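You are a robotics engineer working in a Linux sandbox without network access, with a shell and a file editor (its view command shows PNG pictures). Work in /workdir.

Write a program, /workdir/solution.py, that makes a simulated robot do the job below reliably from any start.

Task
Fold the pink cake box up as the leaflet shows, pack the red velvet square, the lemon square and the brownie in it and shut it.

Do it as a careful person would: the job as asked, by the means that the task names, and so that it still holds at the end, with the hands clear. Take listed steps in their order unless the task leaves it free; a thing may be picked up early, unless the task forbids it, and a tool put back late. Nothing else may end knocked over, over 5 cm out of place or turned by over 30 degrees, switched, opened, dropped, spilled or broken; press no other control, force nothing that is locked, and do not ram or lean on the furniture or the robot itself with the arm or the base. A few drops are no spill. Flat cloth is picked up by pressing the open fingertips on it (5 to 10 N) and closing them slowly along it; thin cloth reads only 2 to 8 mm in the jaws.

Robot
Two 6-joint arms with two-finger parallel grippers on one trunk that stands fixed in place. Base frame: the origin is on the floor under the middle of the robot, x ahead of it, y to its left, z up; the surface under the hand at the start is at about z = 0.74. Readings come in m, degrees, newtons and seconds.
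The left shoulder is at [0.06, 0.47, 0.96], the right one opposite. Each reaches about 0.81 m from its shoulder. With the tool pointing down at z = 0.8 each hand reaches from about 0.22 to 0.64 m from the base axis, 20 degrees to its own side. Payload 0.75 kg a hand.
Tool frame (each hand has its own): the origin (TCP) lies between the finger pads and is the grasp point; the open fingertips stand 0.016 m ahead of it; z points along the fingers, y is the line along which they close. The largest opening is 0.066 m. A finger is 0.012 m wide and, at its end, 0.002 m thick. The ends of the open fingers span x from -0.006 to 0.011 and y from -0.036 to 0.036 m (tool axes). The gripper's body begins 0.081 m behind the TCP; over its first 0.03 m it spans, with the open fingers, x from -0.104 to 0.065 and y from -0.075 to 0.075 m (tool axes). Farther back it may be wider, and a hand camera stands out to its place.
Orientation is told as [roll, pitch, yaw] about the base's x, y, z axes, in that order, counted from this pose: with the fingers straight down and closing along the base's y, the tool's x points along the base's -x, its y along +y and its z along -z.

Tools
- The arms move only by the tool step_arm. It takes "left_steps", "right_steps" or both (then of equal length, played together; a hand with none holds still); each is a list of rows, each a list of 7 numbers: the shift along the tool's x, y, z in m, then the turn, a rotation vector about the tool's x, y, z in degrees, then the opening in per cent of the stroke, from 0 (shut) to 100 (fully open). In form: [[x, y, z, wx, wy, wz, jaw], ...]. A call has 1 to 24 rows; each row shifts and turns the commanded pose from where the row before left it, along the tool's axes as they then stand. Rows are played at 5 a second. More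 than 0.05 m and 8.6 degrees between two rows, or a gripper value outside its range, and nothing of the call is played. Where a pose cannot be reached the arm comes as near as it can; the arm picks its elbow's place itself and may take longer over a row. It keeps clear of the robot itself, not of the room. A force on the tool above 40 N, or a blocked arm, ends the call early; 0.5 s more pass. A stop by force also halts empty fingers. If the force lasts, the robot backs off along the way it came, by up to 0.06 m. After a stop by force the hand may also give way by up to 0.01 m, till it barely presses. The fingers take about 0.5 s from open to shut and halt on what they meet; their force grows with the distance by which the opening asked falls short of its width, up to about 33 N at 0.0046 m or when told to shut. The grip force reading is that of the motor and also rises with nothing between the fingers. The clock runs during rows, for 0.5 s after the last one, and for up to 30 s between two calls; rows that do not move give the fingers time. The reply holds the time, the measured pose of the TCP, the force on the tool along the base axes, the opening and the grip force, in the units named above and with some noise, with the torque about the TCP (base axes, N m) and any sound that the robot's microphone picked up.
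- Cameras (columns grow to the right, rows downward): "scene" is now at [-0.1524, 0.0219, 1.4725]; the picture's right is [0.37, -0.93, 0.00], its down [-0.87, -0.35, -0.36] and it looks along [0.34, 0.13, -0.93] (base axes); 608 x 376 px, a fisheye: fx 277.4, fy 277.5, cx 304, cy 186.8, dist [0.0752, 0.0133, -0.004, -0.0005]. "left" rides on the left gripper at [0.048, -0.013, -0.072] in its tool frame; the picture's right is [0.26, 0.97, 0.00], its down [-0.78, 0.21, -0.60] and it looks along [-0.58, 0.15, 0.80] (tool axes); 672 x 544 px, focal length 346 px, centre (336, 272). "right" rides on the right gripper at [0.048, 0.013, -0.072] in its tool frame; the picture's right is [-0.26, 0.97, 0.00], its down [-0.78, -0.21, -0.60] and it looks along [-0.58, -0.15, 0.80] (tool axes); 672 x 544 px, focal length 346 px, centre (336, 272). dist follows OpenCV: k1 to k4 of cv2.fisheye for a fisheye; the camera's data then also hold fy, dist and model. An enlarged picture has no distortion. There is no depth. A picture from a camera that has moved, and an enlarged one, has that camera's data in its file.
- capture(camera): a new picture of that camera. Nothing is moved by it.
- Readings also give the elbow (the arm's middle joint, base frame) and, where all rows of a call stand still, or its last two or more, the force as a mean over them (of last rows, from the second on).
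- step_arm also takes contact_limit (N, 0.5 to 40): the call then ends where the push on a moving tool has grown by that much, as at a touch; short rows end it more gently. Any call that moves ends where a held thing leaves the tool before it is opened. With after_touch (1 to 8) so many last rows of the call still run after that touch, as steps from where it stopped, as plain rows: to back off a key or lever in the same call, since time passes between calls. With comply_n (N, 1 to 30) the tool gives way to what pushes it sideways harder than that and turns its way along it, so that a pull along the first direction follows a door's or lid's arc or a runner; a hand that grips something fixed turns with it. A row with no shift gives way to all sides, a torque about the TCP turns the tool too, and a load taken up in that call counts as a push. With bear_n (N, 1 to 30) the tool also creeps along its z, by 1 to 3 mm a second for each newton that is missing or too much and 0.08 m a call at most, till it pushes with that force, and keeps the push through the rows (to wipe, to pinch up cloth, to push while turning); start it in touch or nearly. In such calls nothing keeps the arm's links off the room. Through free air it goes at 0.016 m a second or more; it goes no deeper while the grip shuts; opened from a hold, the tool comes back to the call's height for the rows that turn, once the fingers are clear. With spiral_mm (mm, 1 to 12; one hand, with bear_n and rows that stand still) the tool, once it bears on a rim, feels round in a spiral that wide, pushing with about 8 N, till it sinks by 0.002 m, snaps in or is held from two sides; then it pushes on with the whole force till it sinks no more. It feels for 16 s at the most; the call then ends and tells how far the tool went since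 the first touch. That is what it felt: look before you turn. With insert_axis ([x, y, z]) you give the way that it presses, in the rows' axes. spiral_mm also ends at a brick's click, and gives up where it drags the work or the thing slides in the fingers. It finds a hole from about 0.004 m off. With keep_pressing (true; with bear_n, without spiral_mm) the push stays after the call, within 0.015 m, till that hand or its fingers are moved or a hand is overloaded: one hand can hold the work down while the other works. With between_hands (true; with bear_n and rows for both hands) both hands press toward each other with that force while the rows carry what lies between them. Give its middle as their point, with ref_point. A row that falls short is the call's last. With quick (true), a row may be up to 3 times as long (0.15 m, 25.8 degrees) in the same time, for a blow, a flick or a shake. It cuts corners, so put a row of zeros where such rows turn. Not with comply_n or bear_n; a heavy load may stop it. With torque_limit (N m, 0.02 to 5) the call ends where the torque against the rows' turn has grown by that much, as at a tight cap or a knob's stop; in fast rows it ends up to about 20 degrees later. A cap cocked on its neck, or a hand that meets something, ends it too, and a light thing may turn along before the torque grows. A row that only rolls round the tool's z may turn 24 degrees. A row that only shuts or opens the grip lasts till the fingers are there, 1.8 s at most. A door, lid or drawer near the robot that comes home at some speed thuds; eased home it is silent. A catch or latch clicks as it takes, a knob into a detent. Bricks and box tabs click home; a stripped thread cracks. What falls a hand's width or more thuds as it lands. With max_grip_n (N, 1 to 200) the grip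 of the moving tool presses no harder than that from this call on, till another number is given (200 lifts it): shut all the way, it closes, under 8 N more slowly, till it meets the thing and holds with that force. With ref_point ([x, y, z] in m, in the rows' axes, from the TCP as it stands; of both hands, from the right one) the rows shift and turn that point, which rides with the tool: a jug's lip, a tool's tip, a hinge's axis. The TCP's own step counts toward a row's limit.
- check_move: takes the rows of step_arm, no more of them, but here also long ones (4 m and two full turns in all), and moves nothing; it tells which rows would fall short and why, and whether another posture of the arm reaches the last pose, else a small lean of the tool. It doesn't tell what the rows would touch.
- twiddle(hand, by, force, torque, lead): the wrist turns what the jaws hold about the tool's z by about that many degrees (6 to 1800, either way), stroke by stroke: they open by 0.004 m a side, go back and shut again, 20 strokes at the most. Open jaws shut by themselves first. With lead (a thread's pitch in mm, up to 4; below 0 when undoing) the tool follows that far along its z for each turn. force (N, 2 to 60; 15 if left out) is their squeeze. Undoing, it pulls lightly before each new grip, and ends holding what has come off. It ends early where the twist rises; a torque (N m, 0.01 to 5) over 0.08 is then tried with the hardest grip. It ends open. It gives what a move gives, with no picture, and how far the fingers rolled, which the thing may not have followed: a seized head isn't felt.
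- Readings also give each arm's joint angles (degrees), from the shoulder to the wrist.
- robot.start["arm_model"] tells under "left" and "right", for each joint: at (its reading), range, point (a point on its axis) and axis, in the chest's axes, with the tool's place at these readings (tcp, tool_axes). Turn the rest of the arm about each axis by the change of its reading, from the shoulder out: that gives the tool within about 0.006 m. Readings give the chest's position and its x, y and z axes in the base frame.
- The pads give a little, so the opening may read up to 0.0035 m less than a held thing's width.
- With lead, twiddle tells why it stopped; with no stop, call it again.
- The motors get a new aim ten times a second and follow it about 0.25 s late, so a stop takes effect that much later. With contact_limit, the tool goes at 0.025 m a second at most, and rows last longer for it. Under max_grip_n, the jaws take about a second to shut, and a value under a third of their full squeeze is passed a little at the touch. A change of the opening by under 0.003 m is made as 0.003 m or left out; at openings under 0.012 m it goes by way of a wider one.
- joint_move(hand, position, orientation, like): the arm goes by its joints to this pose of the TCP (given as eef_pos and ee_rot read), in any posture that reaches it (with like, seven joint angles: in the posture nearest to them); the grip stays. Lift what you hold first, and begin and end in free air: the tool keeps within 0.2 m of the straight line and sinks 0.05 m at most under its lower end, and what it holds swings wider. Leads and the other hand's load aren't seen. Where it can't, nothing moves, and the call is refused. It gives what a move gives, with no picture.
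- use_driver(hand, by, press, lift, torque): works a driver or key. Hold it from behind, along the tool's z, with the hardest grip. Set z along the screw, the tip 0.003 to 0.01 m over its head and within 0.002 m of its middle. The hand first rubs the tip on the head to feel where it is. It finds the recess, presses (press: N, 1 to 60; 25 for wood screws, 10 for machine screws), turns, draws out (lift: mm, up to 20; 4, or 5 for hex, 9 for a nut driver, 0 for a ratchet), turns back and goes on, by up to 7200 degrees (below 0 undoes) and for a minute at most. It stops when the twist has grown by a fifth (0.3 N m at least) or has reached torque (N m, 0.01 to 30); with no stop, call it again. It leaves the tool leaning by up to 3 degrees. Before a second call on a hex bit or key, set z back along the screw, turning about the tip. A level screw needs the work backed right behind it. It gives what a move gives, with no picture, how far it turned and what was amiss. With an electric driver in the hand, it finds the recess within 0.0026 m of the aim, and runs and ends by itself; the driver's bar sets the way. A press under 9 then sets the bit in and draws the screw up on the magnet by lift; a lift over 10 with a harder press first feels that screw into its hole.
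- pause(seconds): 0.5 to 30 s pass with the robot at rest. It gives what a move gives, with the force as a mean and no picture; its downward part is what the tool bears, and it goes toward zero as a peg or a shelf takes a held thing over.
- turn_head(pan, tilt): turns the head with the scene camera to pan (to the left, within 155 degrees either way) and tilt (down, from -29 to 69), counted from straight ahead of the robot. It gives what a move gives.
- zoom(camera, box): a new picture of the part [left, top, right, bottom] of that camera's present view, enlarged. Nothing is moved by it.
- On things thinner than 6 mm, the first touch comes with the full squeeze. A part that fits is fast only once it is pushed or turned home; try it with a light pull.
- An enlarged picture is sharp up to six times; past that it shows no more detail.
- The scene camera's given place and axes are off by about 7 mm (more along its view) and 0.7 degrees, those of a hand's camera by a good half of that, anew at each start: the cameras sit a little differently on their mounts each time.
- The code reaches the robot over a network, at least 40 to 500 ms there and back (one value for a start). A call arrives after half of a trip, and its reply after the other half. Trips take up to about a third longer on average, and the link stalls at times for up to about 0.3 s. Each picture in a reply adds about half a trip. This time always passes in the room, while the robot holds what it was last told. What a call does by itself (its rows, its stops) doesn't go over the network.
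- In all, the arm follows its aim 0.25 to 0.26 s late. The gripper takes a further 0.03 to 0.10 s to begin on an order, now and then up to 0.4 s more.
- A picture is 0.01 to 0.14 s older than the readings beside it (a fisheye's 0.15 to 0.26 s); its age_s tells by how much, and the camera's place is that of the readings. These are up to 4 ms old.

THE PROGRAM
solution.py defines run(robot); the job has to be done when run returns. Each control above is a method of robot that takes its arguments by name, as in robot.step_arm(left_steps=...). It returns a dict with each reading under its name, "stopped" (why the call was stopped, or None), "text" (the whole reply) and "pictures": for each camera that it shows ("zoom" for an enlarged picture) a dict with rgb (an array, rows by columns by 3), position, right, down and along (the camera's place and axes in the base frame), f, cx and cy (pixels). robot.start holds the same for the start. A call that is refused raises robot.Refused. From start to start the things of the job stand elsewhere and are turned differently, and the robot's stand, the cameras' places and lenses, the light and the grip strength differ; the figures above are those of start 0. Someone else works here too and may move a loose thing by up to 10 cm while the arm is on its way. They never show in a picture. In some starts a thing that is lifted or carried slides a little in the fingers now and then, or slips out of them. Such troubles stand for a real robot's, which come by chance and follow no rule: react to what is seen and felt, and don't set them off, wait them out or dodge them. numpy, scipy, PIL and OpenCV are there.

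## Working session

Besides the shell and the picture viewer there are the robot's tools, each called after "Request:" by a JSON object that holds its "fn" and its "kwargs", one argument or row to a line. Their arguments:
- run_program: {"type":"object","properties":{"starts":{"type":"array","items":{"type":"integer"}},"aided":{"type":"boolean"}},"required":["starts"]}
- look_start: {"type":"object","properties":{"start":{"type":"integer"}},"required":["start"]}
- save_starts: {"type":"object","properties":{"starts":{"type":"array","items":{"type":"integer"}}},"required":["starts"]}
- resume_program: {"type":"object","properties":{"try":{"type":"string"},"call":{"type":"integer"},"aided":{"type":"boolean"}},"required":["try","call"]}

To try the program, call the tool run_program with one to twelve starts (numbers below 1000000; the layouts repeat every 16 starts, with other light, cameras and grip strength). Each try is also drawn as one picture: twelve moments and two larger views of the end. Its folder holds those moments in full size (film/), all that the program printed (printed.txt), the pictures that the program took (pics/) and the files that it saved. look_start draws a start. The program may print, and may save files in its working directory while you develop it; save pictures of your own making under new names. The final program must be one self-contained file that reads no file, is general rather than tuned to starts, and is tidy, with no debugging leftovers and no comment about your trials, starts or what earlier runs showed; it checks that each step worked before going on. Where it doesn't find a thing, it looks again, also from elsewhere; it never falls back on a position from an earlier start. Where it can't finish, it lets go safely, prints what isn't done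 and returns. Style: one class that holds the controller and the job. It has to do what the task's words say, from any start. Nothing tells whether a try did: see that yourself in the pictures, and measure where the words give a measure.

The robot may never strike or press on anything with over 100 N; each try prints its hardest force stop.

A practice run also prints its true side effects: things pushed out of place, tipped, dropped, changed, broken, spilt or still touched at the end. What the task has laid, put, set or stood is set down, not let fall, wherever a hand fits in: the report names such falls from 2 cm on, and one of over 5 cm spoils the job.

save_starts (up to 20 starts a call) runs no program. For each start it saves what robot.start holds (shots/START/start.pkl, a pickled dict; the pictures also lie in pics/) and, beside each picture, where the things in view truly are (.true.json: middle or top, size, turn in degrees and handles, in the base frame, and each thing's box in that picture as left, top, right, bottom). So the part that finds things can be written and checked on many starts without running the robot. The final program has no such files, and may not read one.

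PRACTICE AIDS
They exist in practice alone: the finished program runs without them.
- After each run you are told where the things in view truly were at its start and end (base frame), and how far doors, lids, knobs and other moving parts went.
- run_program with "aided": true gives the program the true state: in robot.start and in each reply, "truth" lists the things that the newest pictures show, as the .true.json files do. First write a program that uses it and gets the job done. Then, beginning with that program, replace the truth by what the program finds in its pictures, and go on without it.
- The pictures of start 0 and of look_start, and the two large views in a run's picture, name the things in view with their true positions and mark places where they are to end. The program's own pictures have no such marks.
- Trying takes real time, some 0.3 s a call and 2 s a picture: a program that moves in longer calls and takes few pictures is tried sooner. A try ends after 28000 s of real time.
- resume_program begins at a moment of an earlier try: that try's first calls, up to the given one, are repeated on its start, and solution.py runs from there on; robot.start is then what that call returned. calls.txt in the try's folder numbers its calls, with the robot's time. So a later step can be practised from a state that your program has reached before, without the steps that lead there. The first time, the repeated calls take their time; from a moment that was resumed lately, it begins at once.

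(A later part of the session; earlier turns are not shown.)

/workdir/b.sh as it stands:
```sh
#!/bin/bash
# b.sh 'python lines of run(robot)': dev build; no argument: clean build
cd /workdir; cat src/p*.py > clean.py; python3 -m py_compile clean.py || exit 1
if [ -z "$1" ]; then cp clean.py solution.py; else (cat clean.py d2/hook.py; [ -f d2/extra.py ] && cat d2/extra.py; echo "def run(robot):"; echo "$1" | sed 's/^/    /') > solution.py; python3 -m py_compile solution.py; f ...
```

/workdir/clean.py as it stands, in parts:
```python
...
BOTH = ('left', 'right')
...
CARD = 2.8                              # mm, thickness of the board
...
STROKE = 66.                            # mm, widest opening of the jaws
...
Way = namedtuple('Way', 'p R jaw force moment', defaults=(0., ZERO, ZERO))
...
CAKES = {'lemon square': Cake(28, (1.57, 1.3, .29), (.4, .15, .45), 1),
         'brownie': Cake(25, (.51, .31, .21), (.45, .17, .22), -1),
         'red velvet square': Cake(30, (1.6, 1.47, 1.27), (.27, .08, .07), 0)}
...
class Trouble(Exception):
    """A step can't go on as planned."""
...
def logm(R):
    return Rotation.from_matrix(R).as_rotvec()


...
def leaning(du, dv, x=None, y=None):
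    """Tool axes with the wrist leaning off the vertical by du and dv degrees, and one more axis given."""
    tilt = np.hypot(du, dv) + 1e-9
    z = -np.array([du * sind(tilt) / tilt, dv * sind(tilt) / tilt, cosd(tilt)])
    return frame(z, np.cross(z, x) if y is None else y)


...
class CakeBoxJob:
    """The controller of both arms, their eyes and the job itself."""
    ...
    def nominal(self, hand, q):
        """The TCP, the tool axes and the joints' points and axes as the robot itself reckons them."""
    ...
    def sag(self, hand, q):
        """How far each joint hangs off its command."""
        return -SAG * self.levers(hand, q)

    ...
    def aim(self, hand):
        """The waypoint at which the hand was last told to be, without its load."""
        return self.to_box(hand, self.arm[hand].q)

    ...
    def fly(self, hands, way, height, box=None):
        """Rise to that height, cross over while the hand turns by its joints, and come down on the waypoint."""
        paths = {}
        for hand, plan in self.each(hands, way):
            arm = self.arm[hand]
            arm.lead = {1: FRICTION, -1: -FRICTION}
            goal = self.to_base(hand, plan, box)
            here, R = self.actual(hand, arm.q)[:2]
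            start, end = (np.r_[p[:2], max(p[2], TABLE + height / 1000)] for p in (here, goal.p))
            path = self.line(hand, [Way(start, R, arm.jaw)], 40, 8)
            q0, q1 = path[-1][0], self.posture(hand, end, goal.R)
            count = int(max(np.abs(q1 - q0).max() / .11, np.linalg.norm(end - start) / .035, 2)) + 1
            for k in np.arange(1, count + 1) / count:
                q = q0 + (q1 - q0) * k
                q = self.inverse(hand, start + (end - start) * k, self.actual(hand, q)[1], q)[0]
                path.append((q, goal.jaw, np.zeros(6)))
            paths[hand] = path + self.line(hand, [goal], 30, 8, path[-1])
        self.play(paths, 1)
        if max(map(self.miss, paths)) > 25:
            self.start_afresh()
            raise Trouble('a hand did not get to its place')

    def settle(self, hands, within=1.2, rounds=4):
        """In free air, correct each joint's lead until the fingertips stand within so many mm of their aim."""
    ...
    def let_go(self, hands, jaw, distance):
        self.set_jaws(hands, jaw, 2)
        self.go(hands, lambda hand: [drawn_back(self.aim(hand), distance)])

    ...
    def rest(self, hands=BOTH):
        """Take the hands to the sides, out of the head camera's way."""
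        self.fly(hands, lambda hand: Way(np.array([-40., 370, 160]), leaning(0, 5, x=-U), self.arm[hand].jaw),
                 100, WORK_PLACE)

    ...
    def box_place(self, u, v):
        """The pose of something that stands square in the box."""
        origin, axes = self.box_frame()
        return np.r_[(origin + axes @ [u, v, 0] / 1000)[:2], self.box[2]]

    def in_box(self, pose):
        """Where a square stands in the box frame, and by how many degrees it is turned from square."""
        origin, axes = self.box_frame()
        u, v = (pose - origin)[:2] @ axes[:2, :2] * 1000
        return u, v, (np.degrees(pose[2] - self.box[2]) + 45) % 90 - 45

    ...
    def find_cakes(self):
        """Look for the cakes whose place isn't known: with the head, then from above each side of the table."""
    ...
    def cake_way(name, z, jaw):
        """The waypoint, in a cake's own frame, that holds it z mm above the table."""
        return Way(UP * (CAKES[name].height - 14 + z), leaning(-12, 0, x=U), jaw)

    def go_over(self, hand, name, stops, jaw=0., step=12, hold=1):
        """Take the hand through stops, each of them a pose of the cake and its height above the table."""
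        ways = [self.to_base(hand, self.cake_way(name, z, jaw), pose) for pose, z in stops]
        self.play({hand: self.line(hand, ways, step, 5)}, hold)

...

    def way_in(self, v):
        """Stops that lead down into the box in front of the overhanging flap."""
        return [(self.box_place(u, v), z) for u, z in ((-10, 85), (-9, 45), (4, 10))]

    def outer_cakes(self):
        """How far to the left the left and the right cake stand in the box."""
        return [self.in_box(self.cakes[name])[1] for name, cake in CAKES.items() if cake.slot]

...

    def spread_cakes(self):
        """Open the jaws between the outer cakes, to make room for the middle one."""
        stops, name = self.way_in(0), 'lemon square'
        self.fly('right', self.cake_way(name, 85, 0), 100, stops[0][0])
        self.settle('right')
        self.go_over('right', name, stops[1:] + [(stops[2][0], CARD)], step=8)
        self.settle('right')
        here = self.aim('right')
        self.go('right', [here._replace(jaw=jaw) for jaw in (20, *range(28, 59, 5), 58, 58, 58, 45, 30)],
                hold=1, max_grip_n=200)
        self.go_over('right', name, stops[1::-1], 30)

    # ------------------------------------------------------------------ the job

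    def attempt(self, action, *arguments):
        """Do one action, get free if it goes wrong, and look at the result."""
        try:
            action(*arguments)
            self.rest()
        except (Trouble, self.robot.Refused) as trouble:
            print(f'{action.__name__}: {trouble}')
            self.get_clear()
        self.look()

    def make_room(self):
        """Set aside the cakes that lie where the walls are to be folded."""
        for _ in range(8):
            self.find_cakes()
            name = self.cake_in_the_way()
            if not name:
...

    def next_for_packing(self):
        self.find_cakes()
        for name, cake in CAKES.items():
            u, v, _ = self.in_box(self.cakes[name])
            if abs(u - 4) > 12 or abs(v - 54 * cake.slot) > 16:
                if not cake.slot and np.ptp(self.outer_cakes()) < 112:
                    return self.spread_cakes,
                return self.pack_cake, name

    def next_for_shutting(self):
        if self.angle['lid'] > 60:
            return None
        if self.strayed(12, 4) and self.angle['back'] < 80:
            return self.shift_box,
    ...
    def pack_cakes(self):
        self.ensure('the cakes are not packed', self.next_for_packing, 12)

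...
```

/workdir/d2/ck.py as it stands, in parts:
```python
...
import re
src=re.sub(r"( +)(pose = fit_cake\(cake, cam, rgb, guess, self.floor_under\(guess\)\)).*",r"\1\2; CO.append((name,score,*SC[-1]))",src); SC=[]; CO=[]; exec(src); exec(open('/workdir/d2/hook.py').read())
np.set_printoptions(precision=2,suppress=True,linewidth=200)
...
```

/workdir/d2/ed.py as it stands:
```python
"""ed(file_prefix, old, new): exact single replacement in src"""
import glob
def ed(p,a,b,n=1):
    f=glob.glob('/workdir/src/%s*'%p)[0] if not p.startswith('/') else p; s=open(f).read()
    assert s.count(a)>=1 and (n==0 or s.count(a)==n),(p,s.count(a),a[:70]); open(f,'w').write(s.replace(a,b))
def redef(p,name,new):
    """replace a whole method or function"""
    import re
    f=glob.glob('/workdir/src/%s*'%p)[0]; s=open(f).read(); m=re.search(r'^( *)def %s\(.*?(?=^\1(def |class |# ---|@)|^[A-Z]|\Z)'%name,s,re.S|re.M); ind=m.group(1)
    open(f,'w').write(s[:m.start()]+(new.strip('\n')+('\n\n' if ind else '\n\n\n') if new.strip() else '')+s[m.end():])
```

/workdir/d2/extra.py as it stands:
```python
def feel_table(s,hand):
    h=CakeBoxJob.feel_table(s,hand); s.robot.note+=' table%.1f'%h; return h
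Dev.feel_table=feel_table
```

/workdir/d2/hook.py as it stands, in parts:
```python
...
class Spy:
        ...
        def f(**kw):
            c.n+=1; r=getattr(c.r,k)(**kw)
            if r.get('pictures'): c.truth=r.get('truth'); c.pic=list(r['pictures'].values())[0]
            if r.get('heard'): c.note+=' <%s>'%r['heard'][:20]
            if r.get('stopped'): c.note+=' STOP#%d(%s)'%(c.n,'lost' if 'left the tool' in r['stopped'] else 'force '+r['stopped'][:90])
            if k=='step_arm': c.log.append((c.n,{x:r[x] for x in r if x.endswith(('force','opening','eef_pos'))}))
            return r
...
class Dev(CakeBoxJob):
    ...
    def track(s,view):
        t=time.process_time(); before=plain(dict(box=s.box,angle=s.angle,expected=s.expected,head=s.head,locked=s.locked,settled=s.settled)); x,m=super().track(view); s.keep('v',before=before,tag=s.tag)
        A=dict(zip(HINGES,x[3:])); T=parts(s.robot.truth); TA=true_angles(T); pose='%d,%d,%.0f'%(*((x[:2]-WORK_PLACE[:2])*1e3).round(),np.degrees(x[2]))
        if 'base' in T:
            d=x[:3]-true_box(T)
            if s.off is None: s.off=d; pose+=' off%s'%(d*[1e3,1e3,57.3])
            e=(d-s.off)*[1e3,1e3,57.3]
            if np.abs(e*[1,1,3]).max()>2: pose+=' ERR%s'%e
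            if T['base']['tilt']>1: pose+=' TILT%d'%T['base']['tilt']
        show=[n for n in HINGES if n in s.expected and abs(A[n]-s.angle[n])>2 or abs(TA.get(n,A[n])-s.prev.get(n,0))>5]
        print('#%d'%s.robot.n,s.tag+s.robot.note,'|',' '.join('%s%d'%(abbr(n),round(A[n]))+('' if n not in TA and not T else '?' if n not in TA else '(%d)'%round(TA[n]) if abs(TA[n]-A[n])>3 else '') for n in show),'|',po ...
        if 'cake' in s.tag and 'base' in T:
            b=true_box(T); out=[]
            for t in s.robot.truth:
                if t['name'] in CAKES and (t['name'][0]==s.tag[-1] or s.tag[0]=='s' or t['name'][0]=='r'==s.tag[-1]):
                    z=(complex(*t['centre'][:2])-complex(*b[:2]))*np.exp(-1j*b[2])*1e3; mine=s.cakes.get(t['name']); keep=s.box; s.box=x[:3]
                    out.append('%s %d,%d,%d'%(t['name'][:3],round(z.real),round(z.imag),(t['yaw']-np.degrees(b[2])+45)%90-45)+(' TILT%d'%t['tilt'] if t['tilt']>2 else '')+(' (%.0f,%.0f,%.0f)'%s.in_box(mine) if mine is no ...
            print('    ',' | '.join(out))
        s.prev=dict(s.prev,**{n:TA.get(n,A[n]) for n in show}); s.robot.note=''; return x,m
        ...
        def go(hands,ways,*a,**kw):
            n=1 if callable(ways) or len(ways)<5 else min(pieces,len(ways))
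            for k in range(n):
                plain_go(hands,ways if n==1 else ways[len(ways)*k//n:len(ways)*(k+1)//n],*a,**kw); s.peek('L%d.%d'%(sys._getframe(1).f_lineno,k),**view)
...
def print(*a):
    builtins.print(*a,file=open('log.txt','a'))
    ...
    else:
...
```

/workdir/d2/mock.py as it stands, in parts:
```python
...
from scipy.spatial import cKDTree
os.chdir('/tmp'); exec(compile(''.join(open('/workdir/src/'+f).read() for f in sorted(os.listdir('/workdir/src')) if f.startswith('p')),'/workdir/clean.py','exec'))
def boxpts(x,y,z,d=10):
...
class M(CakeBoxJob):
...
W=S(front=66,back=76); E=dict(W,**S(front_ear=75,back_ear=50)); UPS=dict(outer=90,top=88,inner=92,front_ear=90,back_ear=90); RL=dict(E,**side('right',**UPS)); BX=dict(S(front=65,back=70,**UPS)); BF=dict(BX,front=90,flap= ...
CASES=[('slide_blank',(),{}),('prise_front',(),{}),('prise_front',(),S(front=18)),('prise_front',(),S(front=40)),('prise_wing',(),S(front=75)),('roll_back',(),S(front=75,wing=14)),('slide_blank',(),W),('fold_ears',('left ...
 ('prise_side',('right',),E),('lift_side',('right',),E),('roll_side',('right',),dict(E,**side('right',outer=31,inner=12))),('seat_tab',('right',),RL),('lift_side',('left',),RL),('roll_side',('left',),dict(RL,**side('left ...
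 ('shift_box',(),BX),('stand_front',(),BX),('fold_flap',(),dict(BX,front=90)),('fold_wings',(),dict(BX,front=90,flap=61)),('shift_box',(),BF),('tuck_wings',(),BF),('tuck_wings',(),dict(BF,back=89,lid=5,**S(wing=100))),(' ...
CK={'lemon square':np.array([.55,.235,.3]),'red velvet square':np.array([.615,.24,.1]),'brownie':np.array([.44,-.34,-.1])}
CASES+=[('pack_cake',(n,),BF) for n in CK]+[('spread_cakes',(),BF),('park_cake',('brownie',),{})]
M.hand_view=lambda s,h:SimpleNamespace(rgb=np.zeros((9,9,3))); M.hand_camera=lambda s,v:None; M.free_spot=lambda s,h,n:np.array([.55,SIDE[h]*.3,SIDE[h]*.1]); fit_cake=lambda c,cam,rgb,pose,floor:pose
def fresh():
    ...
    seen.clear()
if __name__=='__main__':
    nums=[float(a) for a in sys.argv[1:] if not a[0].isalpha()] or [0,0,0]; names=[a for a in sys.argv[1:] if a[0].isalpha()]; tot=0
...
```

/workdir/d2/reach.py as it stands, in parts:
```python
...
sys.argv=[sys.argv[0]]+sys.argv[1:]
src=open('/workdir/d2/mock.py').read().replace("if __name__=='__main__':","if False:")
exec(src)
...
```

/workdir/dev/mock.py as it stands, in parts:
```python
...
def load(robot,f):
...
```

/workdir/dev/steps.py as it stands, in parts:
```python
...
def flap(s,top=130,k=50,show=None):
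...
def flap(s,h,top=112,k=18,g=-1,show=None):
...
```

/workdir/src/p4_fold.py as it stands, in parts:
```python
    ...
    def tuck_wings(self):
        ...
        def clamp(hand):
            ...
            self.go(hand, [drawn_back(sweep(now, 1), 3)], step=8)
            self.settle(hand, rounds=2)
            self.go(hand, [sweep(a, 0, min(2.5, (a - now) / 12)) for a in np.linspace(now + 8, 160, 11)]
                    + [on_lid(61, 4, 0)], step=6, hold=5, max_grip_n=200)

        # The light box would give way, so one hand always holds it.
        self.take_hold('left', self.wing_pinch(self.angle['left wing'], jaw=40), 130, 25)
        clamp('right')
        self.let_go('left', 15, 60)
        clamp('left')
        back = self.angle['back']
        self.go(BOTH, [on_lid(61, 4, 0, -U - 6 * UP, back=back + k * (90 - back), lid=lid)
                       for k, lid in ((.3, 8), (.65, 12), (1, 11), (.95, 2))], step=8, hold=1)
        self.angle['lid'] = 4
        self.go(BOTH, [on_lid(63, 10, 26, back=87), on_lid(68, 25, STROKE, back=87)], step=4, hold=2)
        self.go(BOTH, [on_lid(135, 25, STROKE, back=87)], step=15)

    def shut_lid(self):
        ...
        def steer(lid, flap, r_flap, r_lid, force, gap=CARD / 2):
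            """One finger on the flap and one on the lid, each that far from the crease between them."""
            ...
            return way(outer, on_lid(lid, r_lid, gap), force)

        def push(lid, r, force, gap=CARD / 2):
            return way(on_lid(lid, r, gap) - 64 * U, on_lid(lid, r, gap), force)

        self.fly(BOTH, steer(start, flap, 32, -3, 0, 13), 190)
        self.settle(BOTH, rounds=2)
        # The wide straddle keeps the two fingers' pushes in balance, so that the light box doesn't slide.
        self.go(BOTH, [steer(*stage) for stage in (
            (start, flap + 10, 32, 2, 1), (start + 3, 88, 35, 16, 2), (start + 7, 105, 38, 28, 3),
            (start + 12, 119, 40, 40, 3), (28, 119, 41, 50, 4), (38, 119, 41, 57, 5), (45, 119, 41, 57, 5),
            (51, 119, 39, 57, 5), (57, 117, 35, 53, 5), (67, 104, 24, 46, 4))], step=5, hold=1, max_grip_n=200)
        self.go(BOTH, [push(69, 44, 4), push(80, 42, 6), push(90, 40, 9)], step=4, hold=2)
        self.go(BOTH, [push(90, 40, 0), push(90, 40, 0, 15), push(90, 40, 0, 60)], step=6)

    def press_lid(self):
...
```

```bash
cd /workdir && python3 - <<'E'
import pickle
for n,r in pickle.load(open('runs/105_start7/log.pk','rb'))[-9:]: print(n,{k:v for k,v in r.items() if 'eef' in k or 'left_ft' in k})
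E
tail -12 runs/105_start7/calls.txt | tr '\n' ' '
cat > /tmp/lagrows.py <<'E'
import sys
src=open('/workdir/d2/mock.py').read().replace("if __name__=='__main__':","if False:")
exec(src)
def play(s,paths,hold=0,**kw):
    CakeBoxJob.play(s,paths,hold,**kw)
    for h in paths:
        a=s.arm[h]; p,R=s.nominal(h,a.q-s.sag(h,a.q))[:2]; d=np.degrees(np.linalg.norm(logm(R.T@a.command[1])))
        if d>6 and not a.load.any(): print('   lag',h,round(d),[f.lineno for f in traceback.extract_stack() if f.filename.endswith('clean.py')])
        Q=np.degrees([p[0] for p in paths[h]])
        if name=='tuck_wings' and sys._getframe(1).f_code.co_name=='fly' and len(Q)>24: print(h,Q[::3].round().astype(int).tolist())
M.play=play
for name,args,ang in CASES:
    s=fresh(); s.robot.held=46*(name in('prise_wing','prise_side','pack_cake','park_cake')); s.cakes=dict(CK); s.angle.update(ang); s.locked={h for h in BOTH if s.angle[h+' outer']>80}
    try: getattr(s,name)(*args); s.rest()
    except Trouble as e: print(name,e)
E
python3 /tmp/lagrows.py
```

```text
487 {'left_eef_pos': [0.4326, 0.1234, 0.8608], 'left_ft_force': [-2.2, 2.4, 3.9], 'right_eef_pos': [0.4285, -0.1411, 0.8406]}
488 {'left_eef_pos': [0.4329, 0.1235, 0.8608], 'left_ft_force': [-2.1, 2.4, 4.0], 'right_eef_pos': [0.4232, -0.0995, 0.8419]}
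490 {'left_eef_pos': [0.4361, 0.1275, 0.8605], 'left_ft_force': [-5.0, 6.5, 0.9], 'right_eef_pos': [0.438, -0.0807, 0.837]}
492 {'left_eef_pos': [0.4335, 0.1243, 0.8602], 'left_ft_force': [-2.9, 3.0, 1.7], 'right_eef_pos': [0.4365, -0.0783, 0.8371]}
494 {'left_eef_pos': [0.4168, 0.1474, 0.914], 'left_ft_force': [11.0, -9.4, -4.3], 'right_eef_pos': [0.4365, -0.0779, 0.837]}
496 {'left_eef_pos': [0.452, 0.1589, 0.8862], 'left_ft_force': [2.7, -1.3, 3.8], 'right_eef_pos': [0.437, -0.0774, 0.8369]}
499 {'left_eef_pos': [0.452, 0.1588, 0.8862], 'left_ft_force': [0.2, -0.6, -0.5], 'right_eef_pos': [0.4372, -0.0772, 0.8369]}
500 {'left_eef_pos': [0.4646, 0.2003, 0.9061], 'left_ft_force': [-2.0, -1.0, -8.0], 'right_eef_pos': [0.4398, -0.1256, 0.8452]}
501 {'left_eef_pos': [0.331, 0.3745, 0.9187], 'left_ft_force': [12.1, -2.6, -1.0], 'right_eef_pos': [0.3367, -0.369, 0.9204]}
491 1049.5 s zoom 492 1051.1 s step_arm 493 1051.2 s zoom 494 1052.6 s step_arm 495 1052.7 s zoom 496 1056.5 s step_arm 497 1057.4 s joint_move 498 1058.3 s joint_move 499 1060.1 s step_arm 500 1061.8 s step_arm 501 1066.1 s step_arm 502 1066.3 s zoom    lag left 26 [1304, 1294, 613]
left [[73, 26, 100, -56, 62, 115], [67, 31, 84, -35, 74, 96], [60, 37, 68, -18, 87, 85], [52, 43, 57, -2, 97, 80], [44, 46, 54, 14, 101, 79], [37, 45, 60, 30, 96, 77], [30, 42, 74, 45, 87, 70], [25, 38, 90, 63, 77, 58], [22, 34, 107, 85, 69, 40], [23, 36, 116, 105, 67, 23]]
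left [[68, 13, 121, -74, 39, 111], [66, 18, 107, -46, 51, 92], [61, 24, 93, -28, 64, 82], [55, 30, 80, -13, 77, 77], [48, 35, 71, 1, 86, 75], [40, 38, 69, 16, 89, 75], [33, 38, 74, 31, 86, 73], [27, 36, 85, 47, 79, 66], [22, 34, 99, 67, 71, 53], [20, 32, 113, 92, 67, 33]]
```

```bash
cd /workdir && cat > /tmp/e.py <<'E'
exec(open('d2/ed.py').read())
ed('p4',"""        self.let_go('left', 15, 60)
        clamp('left')
""","""        self.let_go('left', 15, 60)
        self.rest('left')
        clamp('left')
""")
ed('p2',"""            count = int(max(np.abs(q1 - q0).max() / .11, np.linalg.norm(end - start) / .035, 2)) + 1
""","""            turns = np.abs(q1 - q0)
            count = int(max(turns.max() / .11, turns[3:].sum() / .16, np.linalg.norm(end - start) / .035, 2)) + 1
""")
E
python3 /tmp/e.py; python3 d2/mock.py tuck_wings; python3 /tmp/lagrows.py | cut -c1-200; ./b.sh "s=begin(robot,['099_start7/474','099_start3/590','099_start11/544']); s.look(); s.limit=3; s.watch('tuck_wings',1,at=(40,0,70),half=64); play(s,'shut')"
```

```text
   tuck_wings:1303 table 8
   tuck_wings:1306 table 8
   tuck_wings:1308 table 9
   tuck_wings:1308 table 11
   tuck_wings:1308 table 11
rows 567
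left [[17, -7, 127, 6, 59, 14], [29, -4, 124, -5, 58, 32], [40, 0, 121, -15, 58, 49], [48, 4, 119, -25, 57, 62], [55, 7, 118, -35, 56, 74], [61, 10, 118, -45, 53, 85], [64, 13, 118, -55, 48, 95], [66,
```

Request:
{"fn": "resume_program", "kwargs": {
  "try": "099_start7",
  "call": 474,
  "aided": true
}}

```text
start 7: the program ran to its end; ended at 1147 s after 59 calls; force stops 0; side effects: brownie broken; picture: runs/106_start7/film.png
truly, at the start (base frame, m): pink cake box middle [0.347, -0.011, 0.741], turned -82.0 degrees; red velvet square middle [0.338, 0.334, 0.755], turned 145.0 degrees; pink cake box inside top [0.351, -0.011, 0.743], turned -82.0 degrees; lemon square middle [0.418, 0.264, 0.754], turned 124.0 degrees; brownie middle [0.433, -0.307, 0.752], turned -84.0 degrees; pink cake box front wall middle [0.275, -0.021, 0.741], turned to -0.0 degrees (shut 90.0, open 0.0); pink cake box right front ear middle [0.294, -0.144, 0.741], turned to -0.0 degrees (shut 90.0, open 0.0); pink cake box right outer wall middle [0.367, -0.147, 0.741], turned to -0.0 degrees (shut 90.0, open 0.0); pink cake box right wall top middle [0.371, -0.179, 0.741], turned to -0.0 degrees (shut 90.0, open 0.0); pink cake box back wall middle [0.42, -0.001, 0.741], turned to -0.0 degrees (shut 90.0, open 0.0); pink cake box right back ear middle [0.436, -0.124, 0.741], turned to 0.0 degrees (shut 90.0, open 0.0); pink cake box left front ear middle [0.259, 0.101, 0.741], turned to -0.0 degrees (shut 90.0, open 0.0); pink cake box right inner wall middle [0.376, -0.211, 0.741], turned to 0.0 degrees (shut 90.0, open 0.0); pink cake box left outer wall middle [0.328, 0.125, 0.741], turned to -0.0 degrees (shut 90.0, open 0.0); pink cake box left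 back ear middle [0.401, 0.121, 0.741], turned to 0.0 degrees (shut 90.0, open 0.0); pink cake box lid middle [0.491, 0.009, 0.741], turned to -0.0 degrees (shut 90.0, open 0.0)
truly, at the end (base frame, m): pink cake box middle [0.366, 0.011, 0.741], turned -93.0 degrees; butter cube middle [0.315, -0.433, 0.757], turned -85.0 degrees; butter plate middle [0.315, -0.46, 0.744], turned -90.0 degrees; butter cube middle [0.315, -0.487, 0.757], turned -94.0 degrees; creaming paddle middle [0.445, -0.46, 0.786], turned 0.0 degrees; push pop lid middle [0.43, 0.473, 0.754], turned -90.0 degrees; swirl-topped sponge middle [0.437, 0.572, 0.766], turned -90.0 degrees; pink cake box left wall top middle [0.372, 0.116, 0.8], turned to 84.6 degrees (shut 90.0, open 0.0); pink cake box left front ear middle [0.346, 0.118, 0.769], turned to 89.3 degrees (shut 90.0, open 0.0); pink cake box left outer wall middle [0.372, 0.12, 0.771], turned to 89.5 degrees (shut 90.0, open 0.0); pink cake box right wall top middle [0.359, -0.094, 0.8], turned to 85.2 degrees (shut 90.0, open 0.0); pink cake box left inner wall middle [0.372, 0.112, 0.772], turned to 94.6 degrees (shut 90.0, open 0.0); pink cake box left lid wing middle [0.373, 0.104, 0.777], turned to 100.2 degrees (shut 90.0, open 0.0); pink cake box right outer wall middle [0.359, -0.097, 0.771], turned to 89.5 degrees (shut 90.0, open 0.0); pink cake box right front ear middle [0.334, -0.092, 0.769], turned to 89.3 degrees (shut 90.0, open 0.0); pink cake box right inner wall middle [0.359, -0.09, 0.772], turned to 94.0 degrees (shut 90.0, open 0.0)
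truly, parts that move: pink cake box front wall turns from 90 (shut) to 0 (open) degrees: -0 at the start, -0 to 90.6 on the way, 90.6 at the end; pink cake box right front ear turns from 90 (shut) to 0 (open) degrees: -0 at the start, -0 to 89.3 on the way, 89.3 at the end; pink cake box right outer wall turns from 90 (shut) to 0 (open) degrees: -0 at the start, -0 to 89.5 on the way, 89.5 at the end; pink cake box right wall top turns from 90 (shut) to 0 (open) degrees: -0 at the start, -0 to 85.2 on the way, 85.2 at the end; pink cake box back wall turns from 90 (shut) to 0 (open) degrees: -0 at the start, -0 to 91.3 on the way, 91.3 at the end; pink cake box right back ear turns from 90 (shut) to 0 (open) degrees: 0 at the start, 0 to 89.3 on the way, 89.3 at the end; pink cake box left front ear turns from 90 (shut) to 0 (open) degrees: -0 at the start, -0 to 89.3 on the way, 89.3 at the end; pink cake box right inner wall turns from 90 (shut) to 0 (open) degrees: 0 at the start, 0 to 94 on the way, 94 at the end
#475 pack_cake r | lid0? Lfe89? Rfe89? | -5,2,-3 
     red 1,-4,0 (-2,-5,0)
   L936.0  | Lt85 Lbe89 Li95 fl53 B67 | d-1,0,0 t0 l-4,-2,2 F-10,9,3 o42
   L638.0  | | d-1,0,0 t0 l1,0,-1 F1,0,6 o2
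   L1296.0  | Rbe89 | d-1,0,0 t1 l1,0,-1 F0,0,5 o2 r-1,2,0 F-12,-5,6 o36
   L1298.0  | Rw172 Lw57 lid3 B64 | d-1,6,-1 t2 l4,4,-2 F1,3,6 o2 r1,4,-2 F-12,-11,7 o5
   L638.0  | Lw55 lid1 B67 | d-2,9,-1 t0 l1,1,-2 F0,-1,3 o15 r-1,1,-2 F-10,-7,6 o5
   L642.0  | | d-2,9,-1 t0 l-1,-1,-1 F10,-9,-4 o15 r-1,1,-2 F-9,-5,5 o5
   L1296.0  | Lw68 | d-1,10,-1 t0 l-2,-1,3 F-12,6,6 o37 r-1,0,-2 F-4,-4,4 o5
   L1298.0  | Lw172 | d-2,5,1 t1 l2,3,1 F-12,10,7 o7 r2,2,-3 F-1,-5,4 o6
   L1308.0  | lid6 F92 | d-4,6,0 t2 l-3,3,2 F-10,12,20 o7 r-3,3,-2 F-6,-7,16 o5
   L1311.0  | Rw104 Lw100 lid3 F91 | d2,7,0 t0 l-2,-1,-2 F11,-5,-10 o66 r0,0,-3 F10,6,-10 o66
   L1312.0  | | d2,7,0 t0 l-1,-1,1 F10,-4,-10 o66 r1,0,-4 F9,6,-10 o66
#509 tuck_wings | B90? Lw102 Rw105? | -1,9,-4 
#520 shut_lid STOP#513(lost) | lid80? fl95? | -4,10,-4 
     side view: lid 72 flap 100 (68.9)
#530 press_lid | lid78? Li96 | -4,9,-4 
     side view: lid 89 flap 88 (91.5)
end #533 sim 1146s real 137s cpu 6s
```

```bash
cd /workdir
cat > /tmp/e.py <<'E'
exec(open('d2/ed.py').read())
redef('p5','spread_cakes','''
    def spread_cakes(self):
        """Open the jaws between the outer cakes, to make room for the middle one."""
        stops, name = self.way_in(2, 8), 'lemon square'
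        self.fly('right', self.cake_way(name, 85, 0), 100, stops[0][0])
        self.settle('right')
        self.go_over('right', name, stops[1:] + [(stops[2][0], CARD)], step=8)
        self.settle('right')
        here = self.aim('right')
        self.go('right', [here._replace(jaw=jaw) for jaw in (20, *range(30, 56, 5), 55, 55, 55, 43, 30)],
                hold=1, max_grip_n=200)
        self.go_over('right', name, stops[1::-1], 30)

    def gather_cake(self, name):
        """Reach across and nudge an outer cake inward with one finger, so that the lid's wing can't land on it."""
        hand = 'right' if CAKES[name].slot > 0 else 'left'
        u, low = self.in_box(self.cakes[name])[0] + 2, CARD + CAKES[name].height - 9
        R = leaning(-12, 21, x=U)

        def way(u, v, z):
            return Way([u, -v, z] - R[:, 1] * STROKE / 2, R, STROKE)

        self.fly(hand, way(-10, 92, 80), 110)
        self.settle(hand)
        self.go(hand, [way(-8, 92, 60), way(u, 92, 40)], step=10, hold=1)
        self.settle(hand, rounds=2)
        self.go(hand, [way(u, 92, low), way(u, 76, low)], step=3, hold=3)
        self.go(hand, [way(u, 86, low), way(u, 86, 40), way(-8, 86, 60), way(-10, 86, 80)], step=8)
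''')
ed('p5','''    def way_in(self, v):
        """Stops that lead down into the box in front of the overhanging flap."""
        return [(self.box_place(u, v), z) for u, z in ((-10, 85), (-9, 45), (4, 10))]''','''    def way_in(self, v, u=4):
        """Stops that lead down into the box in front of the overhanging flap."""
        return [(self.box_place(u, v), z) for u, z in ((-10, 85), (-9, 45), (u, 10))]''')
redef('p6','next_for_packing','''
    def next_for_packing(self):
        self.find_cakes()
        for name, cake in CAKES.items():
            u, v, twist = self.in_box(self.cakes[name])
            if abs(u - 4) > 12 or abs(v - 54 * cake.slot) > 16 or abs(twist) > 25:
                if not cake.slot and np.ptp(self.outer_cakes()) < 110:
                    return self.spread_cakes,
                return self.pack_cake, name
        for name, cake in CAKES.items():
            if self.in_box(self.cakes[name])[1] * cake.slot > 54:
                return self.gather_cake, name
''')
ed('p6',"self.next_for_packing, 12)","self.next_for_packing, 16)")
ed('p4',"""        self.go(BOTH, [steer(*stage) for stage in (
            (start, flap + 10, 32, 2, 1), (start + 3, 88, 35, 16, 2), (start + 7, 105, 38, 28, 3),
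            (start + 12, 119, 40, 40, 3), (28, 119, 41, 50, 4), (38, 119, 41, 57, 5), (45, 119, 41, 57, 5),
            (51, 119, 39, 57, 5), (57, 117, 35, 53, 5), (67, 104, 24, 46, 4))], step=5, hold=1, max_grip_n=200)
""","""        stages = [(5, flap + 10, 32, 2, 1), (8, 88, 35, 16, 2), (12, 105, 38, 28, 3), (17, 119, 40, 40, 3),
                  (28, 119, 41, 50, 4), (38, 119, 41, 57, 5), (45, 119, 41, 57, 5), (51, 119, 39, 57, 5),
                  (57, 117, 35, 53, 5), (67, 104, 24, 46, 4)]
        self.go(BOTH, [steer(lid + (start - 5) * max(0, 43 - lid) / 38, *rest) for lid, *rest in stages],
                step=5, hold=1, max_grip_n=200)
""")
ed('/workdir/d2/mock.py',"[('spread_cakes',(),BF),","[('gather_cake',('brownie',),BF),('gather_cake',('lemon square',),BF),('spread_cakes',(),BF),")
ed('/workdir/d2/mock.py',"s.cakes=dict(CK);","s.cakes=dict(CK) if 'gather' not in name else {n:s.box_place(5,58*c.slot) for n,c in CAKES.items()};")
ed('/workdir/d2/reach.py',"s.cakes=dict(CK);","s.cakes=dict(CK) if 'gather' not in name else {n:s.box_place(5,58*c.slot) for n,c in CAKES.items()};")
ed('/workdir/d2/hook.py',"or s.tag[0]=='s' or","or s.tag[0] in 'sg' or")
E
python3 /tmp/e.py; python3 d2/mock.py gather_cake spread_cakes; N=4 python3 d2/reach.py gather_cake tuck_wings; ./b.sh "s=begin(robot,['099_start7/474','099_start3/590','099_start11/544']); s.look(); s.limit=6; s.watch('gather_cake',1,at=(0,0,30),half=44); play(s,'pack_cakes')"
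```

```text
rows 288
tuck_wings () {}
tuck_wings () {}
tuck_wings () {}
gather_cake ('brownie',) {}
gather_cake ('lemon square',) {}
```

Request:
{"fn": "resume_program", "kwargs": {
  "try": "099_start7",
  "call": 474,
  "aided": true
}}

```text
start 7: the program ran to its end; ended at 1188 s after 84 calls; force stops 2, the hardest at 44 N; side effects: none; picture: runs/107_start7/film.png
truly, at the start (base frame, m): pink cake box middle [0.347, -0.011, 0.741], turned -82.0 degrees; red velvet square middle [0.338, 0.334, 0.755], turned 145.0 degrees; pink cake box inside top [0.351, -0.011, 0.743], turned -82.0 degrees; lemon square middle [0.418, 0.264, 0.754], turned 124.0 degrees; brownie middle [0.433, -0.307, 0.752], turned -84.0 degrees; pink cake box front wall middle [0.275, -0.021, 0.741], turned to -0.0 degrees (shut 90.0, open 0.0); pink cake box right front ear middle [0.294, -0.144, 0.741], turned to -0.0 degrees (shut 90.0, open 0.0); pink cake box right outer wall middle [0.367, -0.147, 0.741], turned to -0.0 degrees (shut 90.0, open 0.0); pink cake box right wall top middle [0.371, -0.179, 0.741], turned to -0.0 degrees (shut 90.0, open 0.0); pink cake box back wall middle [0.42, -0.001, 0.741], turned to -0.0 degrees (shut 90.0, open 0.0); pink cake box right back ear middle [0.436, -0.124, 0.741], turned to 0.0 degrees (shut 90.0, open 0.0); pink cake box left front ear middle [0.259, 0.101, 0.741], turned to -0.0 degrees (shut 90.0, open 0.0); pink cake box right inner wall middle [0.376, -0.211, 0.741], turned to 0.0 degrees (shut 90.0, open 0.0); pink cake box left outer wall middle [0.328, 0.125, 0.741], turned to -0.0 degrees (shut 90.0, open 0.0); pink cake box left back ear middle [0.401, 0.121, 0.741], turned to 0.0 degrees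 (shut 90.0, open 0.0); pink cake box lid middle [0.491, 0.009, 0.741], turned to -0.0 degrees (shut 90.0, open 0.0)
truly, at the end (base frame, m): pink cake box middle [0.372, -0.033, 0.741], turned -91.0 degrees; red velvet square middle [0.377, -0.036, 0.757], turned 89.0 degrees; pink cake box inside top [0.376, -0.033, 0.743], turned -91.0 degrees; lemon square middle [0.378, 0.027, 0.757], turned 85.0 degrees; brownie middle [0.382, -0.107, 0.755], turned -91.0 degrees; butter cube middle [0.315, -0.433, 0.757], turned -85.0 degrees; butter plate middle [0.315, -0.46, 0.744], turned -90.0 degrees; butter cube middle [0.315, -0.487, 0.757], turned -94.0 degrees; creaming paddle middle [0.445, -0.46, 0.786], turned 0.0 degrees; push pop lid middle [0.43, 0.473, 0.754], turned -90.0 degrees; pink cake box right lid wing middle [0.439, -0.144, 0.84], turned to 51.3 degrees (shut 90.0, open 0.0); pink cake box right wall top middle [0.37, -0.138, 0.799], turned to 94.3 degrees (shut 90.0, open 0.0); push pop lid middle [0.52, 0.473, 0.754], turned -90.0 degrees; pink cake box right outer wall middle [0.37, -0.141, 0.771], turned to 89.5 degrees (shut 90.0, open 0.0); swirl-topped sponge middle [0.437, 0.572, 0.766], turned -90.0 degrees; pink cake box right front ear middle [0.345, -0.138, 0.769], turned to 89.3 degrees (shut 90.0, open 0.0)
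truly, parts that move: pink cake box front wall turns from 90 (shut) to 0 (open) degrees: -0 at the start, -0 to 90.6 on the way, 90 at the end; pink cake box right front ear turns from 90 (shut) to 0 (open) degrees: -0 at the start, -0 to 90.6 on the way, 89.3 at the end; pink cake box right outer wall turns from 90 (shut) to 0 (open) degrees: -0 at the start, -0 to 90.6 on the way, 89.5 at the end; pink cake box right wall top turns from 90 (shut) to 0 (open) degrees: -0 at the start, -0 to 94.3 on the way, 94.3 at the end; pink cake box back wall turns from 90 (shut) to 0 (open) degrees: -0 at the start, -0 to 66.7 on the way, 66.7 at the end; pink cake box right back ear turns from 90 (shut) to 0 (open) degrees: 0 at the start, 0 to 90.4 on the way, 89.1 at the end; pink cake box left front ear turns from 90 (shut) to 0 (open) degrees: -0 at the start, -0 to 89.3 on the way, 89.3 at the end; pink cake box right inner wall turns from 90 (shut) to 0 (open) degrees: 0 at the start, 0 to 94 on the way, 85 at the end
#475 pack_cake r | lid0? Lfe89? Rfe89? | -5,2,-3 
     red 1,-4,0 (-2,-5,0)
   L1573.0  | Li95 Lt85 B67 fl53 | d-1,0,0 t0 r0,-3,7 F-9,-13,6 o66
   L1575.0  | | d-1,-16,1 t0 r2,-8,13 F9,18,0 o65
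   L1576.0  | | d2,-12,2 t0 r2,1,-4 F-1,-2,-7 o66
#489 gather_cake l |  | -2,-10,-2 
     red -3,-9,1 (-6,-8,2) | lem 6,61,-4 (4,62,-5) | bro 9,-64,7 (8,-65,12)
   L1573.0  | | d-1,0,0 t0 r0,-1,3 F-7,-13,5 o66
   L1575.0  | | d-1,-18,1 t0 r1,-5,9 F9,20,0 o65
   L1576.0  | | d-2,-14,1 t0 r0,2,-8 F-1,-4,-8 o66
#503 gather_cake l |  | -3,-24,-1 
     red -4,-13,1 (-7,-13,12) | lem 6,60,-4 (4,59,-10) | bro 9,-67,6 (8,-67,13)
   L1573.0  | Lbe89 | d-1,0,0 t0 r1,0,-1 F-9,-14,5 o66
   L1575.0  | | d-1,-11,0 t0 r1,-7,10 F8,18,0 o65
   L1576.0  | | d-1,-10,1 t0 r0,1,-3 F4,4,-6 o66
#518 gather_cake l |  | -3,-34,-1 
     red -8,-17,3 (-11,-17,5) | lem 5,60,-4 (5,59,2) | bro 9,-67,7 (8,-66,12)
#538 pack_cake r |  | -3,-36,-1 
     red 5,-3,0 (4,-5,-0)
pack_cake: the arm was stopped: stopped in row 2 (right hand): the force on the tool passed its limit at 43 N (the readings are from after the stop); the commanded pose is now the measured one
#548 pack_cake b STOP#542(force stopped in row 2 (right hand): the force on the tool passed its limit at 43 N (the reading) | Rt84(94) | 0,-34,-1 
     bro 12,-74,0 (8,-72,-4)
pack_cake: the arm was stopped: stopped in row 2 (right hand): the force on the tool passed its limit at 44 N (the readings are from after the stop); the commanded pose is now the measured one
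#558 pack_cake b STOP#552(force stopped in row 2 (right hand): the force on the tool passed its limit at 44 N (the reading) |  | 2,-35,-1 
     bro 11,-74,0 (9,-72,-1)
NOT DONE: dev limit 
end #558 sim 1188s real 153s cpu 7s
```

```bash
cd /workdir && cat > /tmp/e.py <<'E'
exec(open('d2/ed.py').read())
redef('p5','gather_cake','''
    def gather_cake(self, name):
        """Nudge a cake away from the side wall, so that the lid's wing can't land on it."""
        u, v, _ = self.in_box(self.cakes[name])
        hand, low = 'left' if v > 0 else 'right', CARD + CAKES[name].height - 8

        def way(v, z):
            return Way(np.array([u + 1 - max(0, z - 40) / 3, v, z]), leaning(-10, -8, x=V))

        self.fly(hand, way(92, 75), 110)
        self.settle(hand)
        self.go(hand, [way(92, 40)], step=10, hold=1)
        self.settle(hand, rounds=2)
        self.go(hand, [way(92.5, low), way(81, low)], step=3, hold=3)
        self.go(hand, [way(87, low), way(87, 40), way(87, 75)], step=8)
''')
redef('p6','next_for_packing','''
    def next_for_packing(self):
        self.find_cakes()
        places = {name: self.in_box(self.cakes[name]) for name in CAKES}
        astray = [name for name, (u, v, twist) in places.items()
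                  if abs(u - 4) > 12 or abs(v - 60 * CAKES[name].slot) > 22 or abs(twist) > 25]
        for name in astray[:1] or CAKES:
            u, v, _ = np.abs(places[name])
            if u < 44 and 54 < v < 100:
                if v > 68:
                    raise Trouble(f'the {name} lies against a side wall')
                return self.gather_cake, name
        if astray:
            if not CAKES[astray[0]].slot and np.ptp(self.outer_cakes()) < 110:
                return self.spread_cakes,
            return self.pack_cake, astray[0]
''')
E
python3 /tmp/e.py; python3 d2/mock.py gather_cake; N=4 python3 d2/reach.py gather_cake; ./b.sh "s=begin(robot,['099_start7/474','099_start3/590','099_start11/544']); s.look(); s.limit=6; s.watch('gather_cake',1,at=(0,0,30),half=44); play(s,'pack_cakes')"
```

```text
   gather_cake:1572 R flap 1
   gather_cake:1574 R flap 3
   gather_cake:1575 R flap 1
   gather_cake:1572 L flap 1
   gather_cake:1574 L flap 2
   gather_cake:1575 L flap 1
rows 131
gather_cake ('brownie',) {}
gather_cake ('lemon square',) {}
```

Request:
{"fn": "resume_program", "kwargs": {
  "try": "099_start7",
  "call": 474,
  "aided": true
}}

```text
start 7: the program ran to its end; ended at 1207 s after 88 calls; force stops 0; side effects: none; picture: runs/108_start7/film.png
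truly, at the start (base frame, m): pink cake box middle [0.347, -0.011, 0.741], turned -82.0 degrees; red velvet square middle [0.338, 0.334, 0.755], turned 145.0 degrees; pink cake box inside top [0.351, -0.011, 0.743], turned -82.0 degrees; lemon square middle [0.418, 0.264, 0.754], turned 124.0 degrees; brownie middle [0.433, -0.307, 0.752], turned -84.0 degrees; pink cake box front wall middle [0.275, -0.021, 0.741], turned to -0.0 degrees (shut 90.0, open 0.0); pink cake box right front ear middle [0.294, -0.144, 0.741], turned to -0.0 degrees (shut 90.0, open 0.0); pink cake box right outer wall middle [0.367, -0.147, 0.741], turned to -0.0 degrees (shut 90.0, open 0.0); pink cake box right wall top middle [0.371, -0.179, 0.741], turned to -0.0 degrees (shut 90.0, open 0.0); pink cake box back wall middle [0.42, -0.001, 0.741], turned to -0.0 degrees (shut 90.0, open 0.0); pink cake box right back ear middle [0.436, -0.124, 0.741], turned to 0.0 degrees (shut 90.0, open 0.0); pink cake box left front ear middle [0.259, 0.101, 0.741], turned to -0.0 degrees (shut 90.0, open 0.0); pink cake box right inner wall middle [0.376, -0.211, 0.741], turned to 0.0 degrees (shut 90.0, open 0.0); pink cake box left outer wall middle [0.328, 0.125, 0.741], turned to -0.0 degrees (shut 90.0, open 0.0); pink cake box left back ear middle [0.401, 0.121, 0.741], turned to 0.0 degrees (shut 90.0, open 0.0); pink cake box lid middle [0.491, 0.009, 0.741], turned to -0.0 degrees (shut 90.0, open 0.0)
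truly, at the end (base frame, m): pink cake box middle [0.369, 0.007, 0.741], turned -90.0 degrees; butter cube middle [0.315, -0.433, 0.757], turned -85.0 degrees; butter plate middle [0.315, -0.46, 0.744], turned -90.0 degrees; butter cube middle [0.315, -0.487, 0.757], turned -94.0 degrees; creaming paddle middle [0.445, -0.46, 0.786], turned 0.0 degrees; push pop lid middle [0.43, 0.473, 0.754], turned -90.0 degrees; swirl-topped sponge middle [0.437, 0.572, 0.766], turned -90.0 degrees; pink cake box left wall top middle [0.369, 0.112, 0.8], turned to 84.2 degrees (shut 90.0, open 0.0); pink cake box right wall top middle [0.37, -0.098, 0.8], turned to 87.6 degrees (shut 90.0, open 0.0); pink cake box left outer wall middle [0.369, 0.116, 0.771], turned to 89.5 degrees (shut 90.0, open 0.0); pink cake box left front ear middle [0.343, 0.112, 0.769], turned to 89.3 degrees (shut 90.0, open 0.0); pink cake box left inner wall middle [0.369, 0.109, 0.772], turned to 95.0 degrees (shut 90.0, open 0.0); pink cake box right outer wall middle [0.37, -0.101, 0.771], turned to 89.5 degrees (shut 90.0, open 0.0); pink cake box left lid wing middle [0.371, 0.101, 0.777], turned to 99.6 degrees (shut 90.0, open 0.0); pink cake box right front ear middle [0.344, -0.098, 0.769], turned to 89.3 degrees (shut 90.0, open 0.0); pink cake box right inner wall middle [0.37, -0.094, 0.772], turned to 91.7 degrees (shut 90.0, open 0.0)
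truly, parts that move: pink cake box front wall turns from 90 (shut) to 0 (open) degrees: -0 at the start, -0 to 90.6 on the way, 90.5 at the end; pink cake box right front ear turns from 90 (shut) to 0 (open) degrees: -0 at the start, -0 to 90 on the way, 89.3 at the end; pink cake box right outer wall turns from 90 (shut) to 0 (open) degrees: -0 at the start, -0 to 90.5 on the way, 89.5 at the end; pink cake box right wall top turns from 90 (shut) to 0 (open) degrees: -0 at the start, -0 to 94 on the way, 87.6 at the end; pink cake box back wall turns from 90 (shut) to 0 (open) degrees: -0 at the start, -0 to 91.3 on the way, 91.3 at the end; pink cake box right back ear turns from 90 (shut) to 0 (open) degrees: 0 at the start, 0 to 90.1 on the way, 89.3 at the end; pink cake box left front ear turns from 90 (shut) to 0 (open) degrees: -0 at the start, -0 to 89.4 on the way, 89.3 at the end; pink cake box right inner wall turns from 90 (shut) to 0 (open) degrees: 0 at the start, 0 to 94 on the way, 91.7 at the end
#475 pack_cake r | lid0? Lfe89? Rfe89? | -5,2,-3 
     red 1,-4,0 (-2,-5,0)
   L1572.0  | Lt85 Li95 B67 fl53 | d-1,0,0 t0 l-1,-1,0 F-7,11,2 o0
   L1574.0  | | d-1,1,0 t0 l-3,0,0 F-9,14,3 o0
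   L1575.0  | | d-1,1,0 t0 l-3,-2,-3 F8,-11,-6 o0
#489 gather_cake l |  | -5,2,-3 
     red 1,-4,0 (-2,-3,0) | lem 6,49,-3 (5,48,3) | bro 8,-63,6 (7,-62,10)
   L1572.0  | Rt94 Ri86 Ro90 | d11,4,-3 t0 r2,-4,17 F-14,-13,22 o0
   L1574.0  | | d10,-1,-3 t0 r0,2,-1 F-8,-16,5 o0
   L1575.0  | | d10,-1,-3 t0 r0,-1,-2 F6,11,-5 o0
#502 gather_cake b | Rt84(93) | 6,1,-6 
     red 1,-3,0 (0,-4,-1) | lem 6,50,-3 (5,49,3) | bro 11,-53,5 (10,-52,6)
#515 shift_box |  | -2,-2,0 
#538 tuck_wings | B92? Lw102 Rw105 Rt84(88) | 2,3,-0 
#549 shut_lid STOP#542(lost) | lid75? fl95? | -1,5,-0 
     side view: lid 86 flap 96 (91.5)
#559 press_lid | lid74? | -1,4,-0 
     side view: lid 89 flap 88 (91.5)
end #562 sim 1207s real 183s cpu 9s
```

```bash
cd /workdir && cat > /tmp/e.py <<'E'
exec(open('d2/ed.py').read())
ed('p5',"""            return Way(np.array([u + 1 - max(0, z - 40) / 3, v, z]), leaning(-10, -8, x=V))

        self.fly(hand, way(92, 75), 110)
        self.settle(hand)
        self.go(hand, [way(92, 40)], step=10, hold=1)
        self.settle(hand, rounds=2)
        self.go(hand, [way(92.5, low), way(81, low)], step=3, hold=3)
        self.go(hand, [way(87, low), way(87, 40), way(87, 75)], step=8)
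""","""            return Way(np.array([u + 1 - max(0, z - 40) / 3, v, z]), leaning(-15, -8, x=V))

        self.fly(hand, way(78, 75), 110)
        self.settle(hand, 2)
        self.go(hand, [way(80, 45), way(91, 41)], step=8, hold=1)
        self.settle(hand, rounds=2)
        self.go(hand, [way(92, low), way(81, low)], step=3, hold=3)
        self.go(hand, [way(86, low), way(86, 40), way(78, 75)], step=8)
""")
E
python3 /tmp/e.py; python3 d2/mock.py gather_cake; N=4 python3 d2/reach.py gather_cake
./b.sh "s=begin(robot,['099_start7/474','099_start3/590','099_start11/544']); s.look(); s.limit=8; s.watch('gather_cake',1,at=(0,0,30),half=44)
real=s.shut_lid
def shut_lid():
    s.shut_lid=real; s.expect({'lid':85,'flap':95})
    def w(a,f=0):
        p=np.array([44,60,59.4])+60*np.array([-sind(a),0,cosd(a)])+(4+10*(f==0))*np.array([cosd(a),0,sind(a)])
        return touching(p,leaning(np.interp(a,[0,90],[25,0]),25,x=-U),-np.array([cosd(a),0,sind(a)]),0,-f*UP)
    s.fly('left',w(0),190); s.go('left',[w(a,2) for a in range(10,86,8)],step=6,hold=2); s.peek('down'); s.go('left',[w(a,1) for a in (70,55,40)]+[w(35)],step=8)
s.shut_lid=shut_lid
play(s,'pack_cakes')"
```

```text
rows 137
gather_cake ('brownie',) {}
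gather_cake ('lemon square',) {}
```

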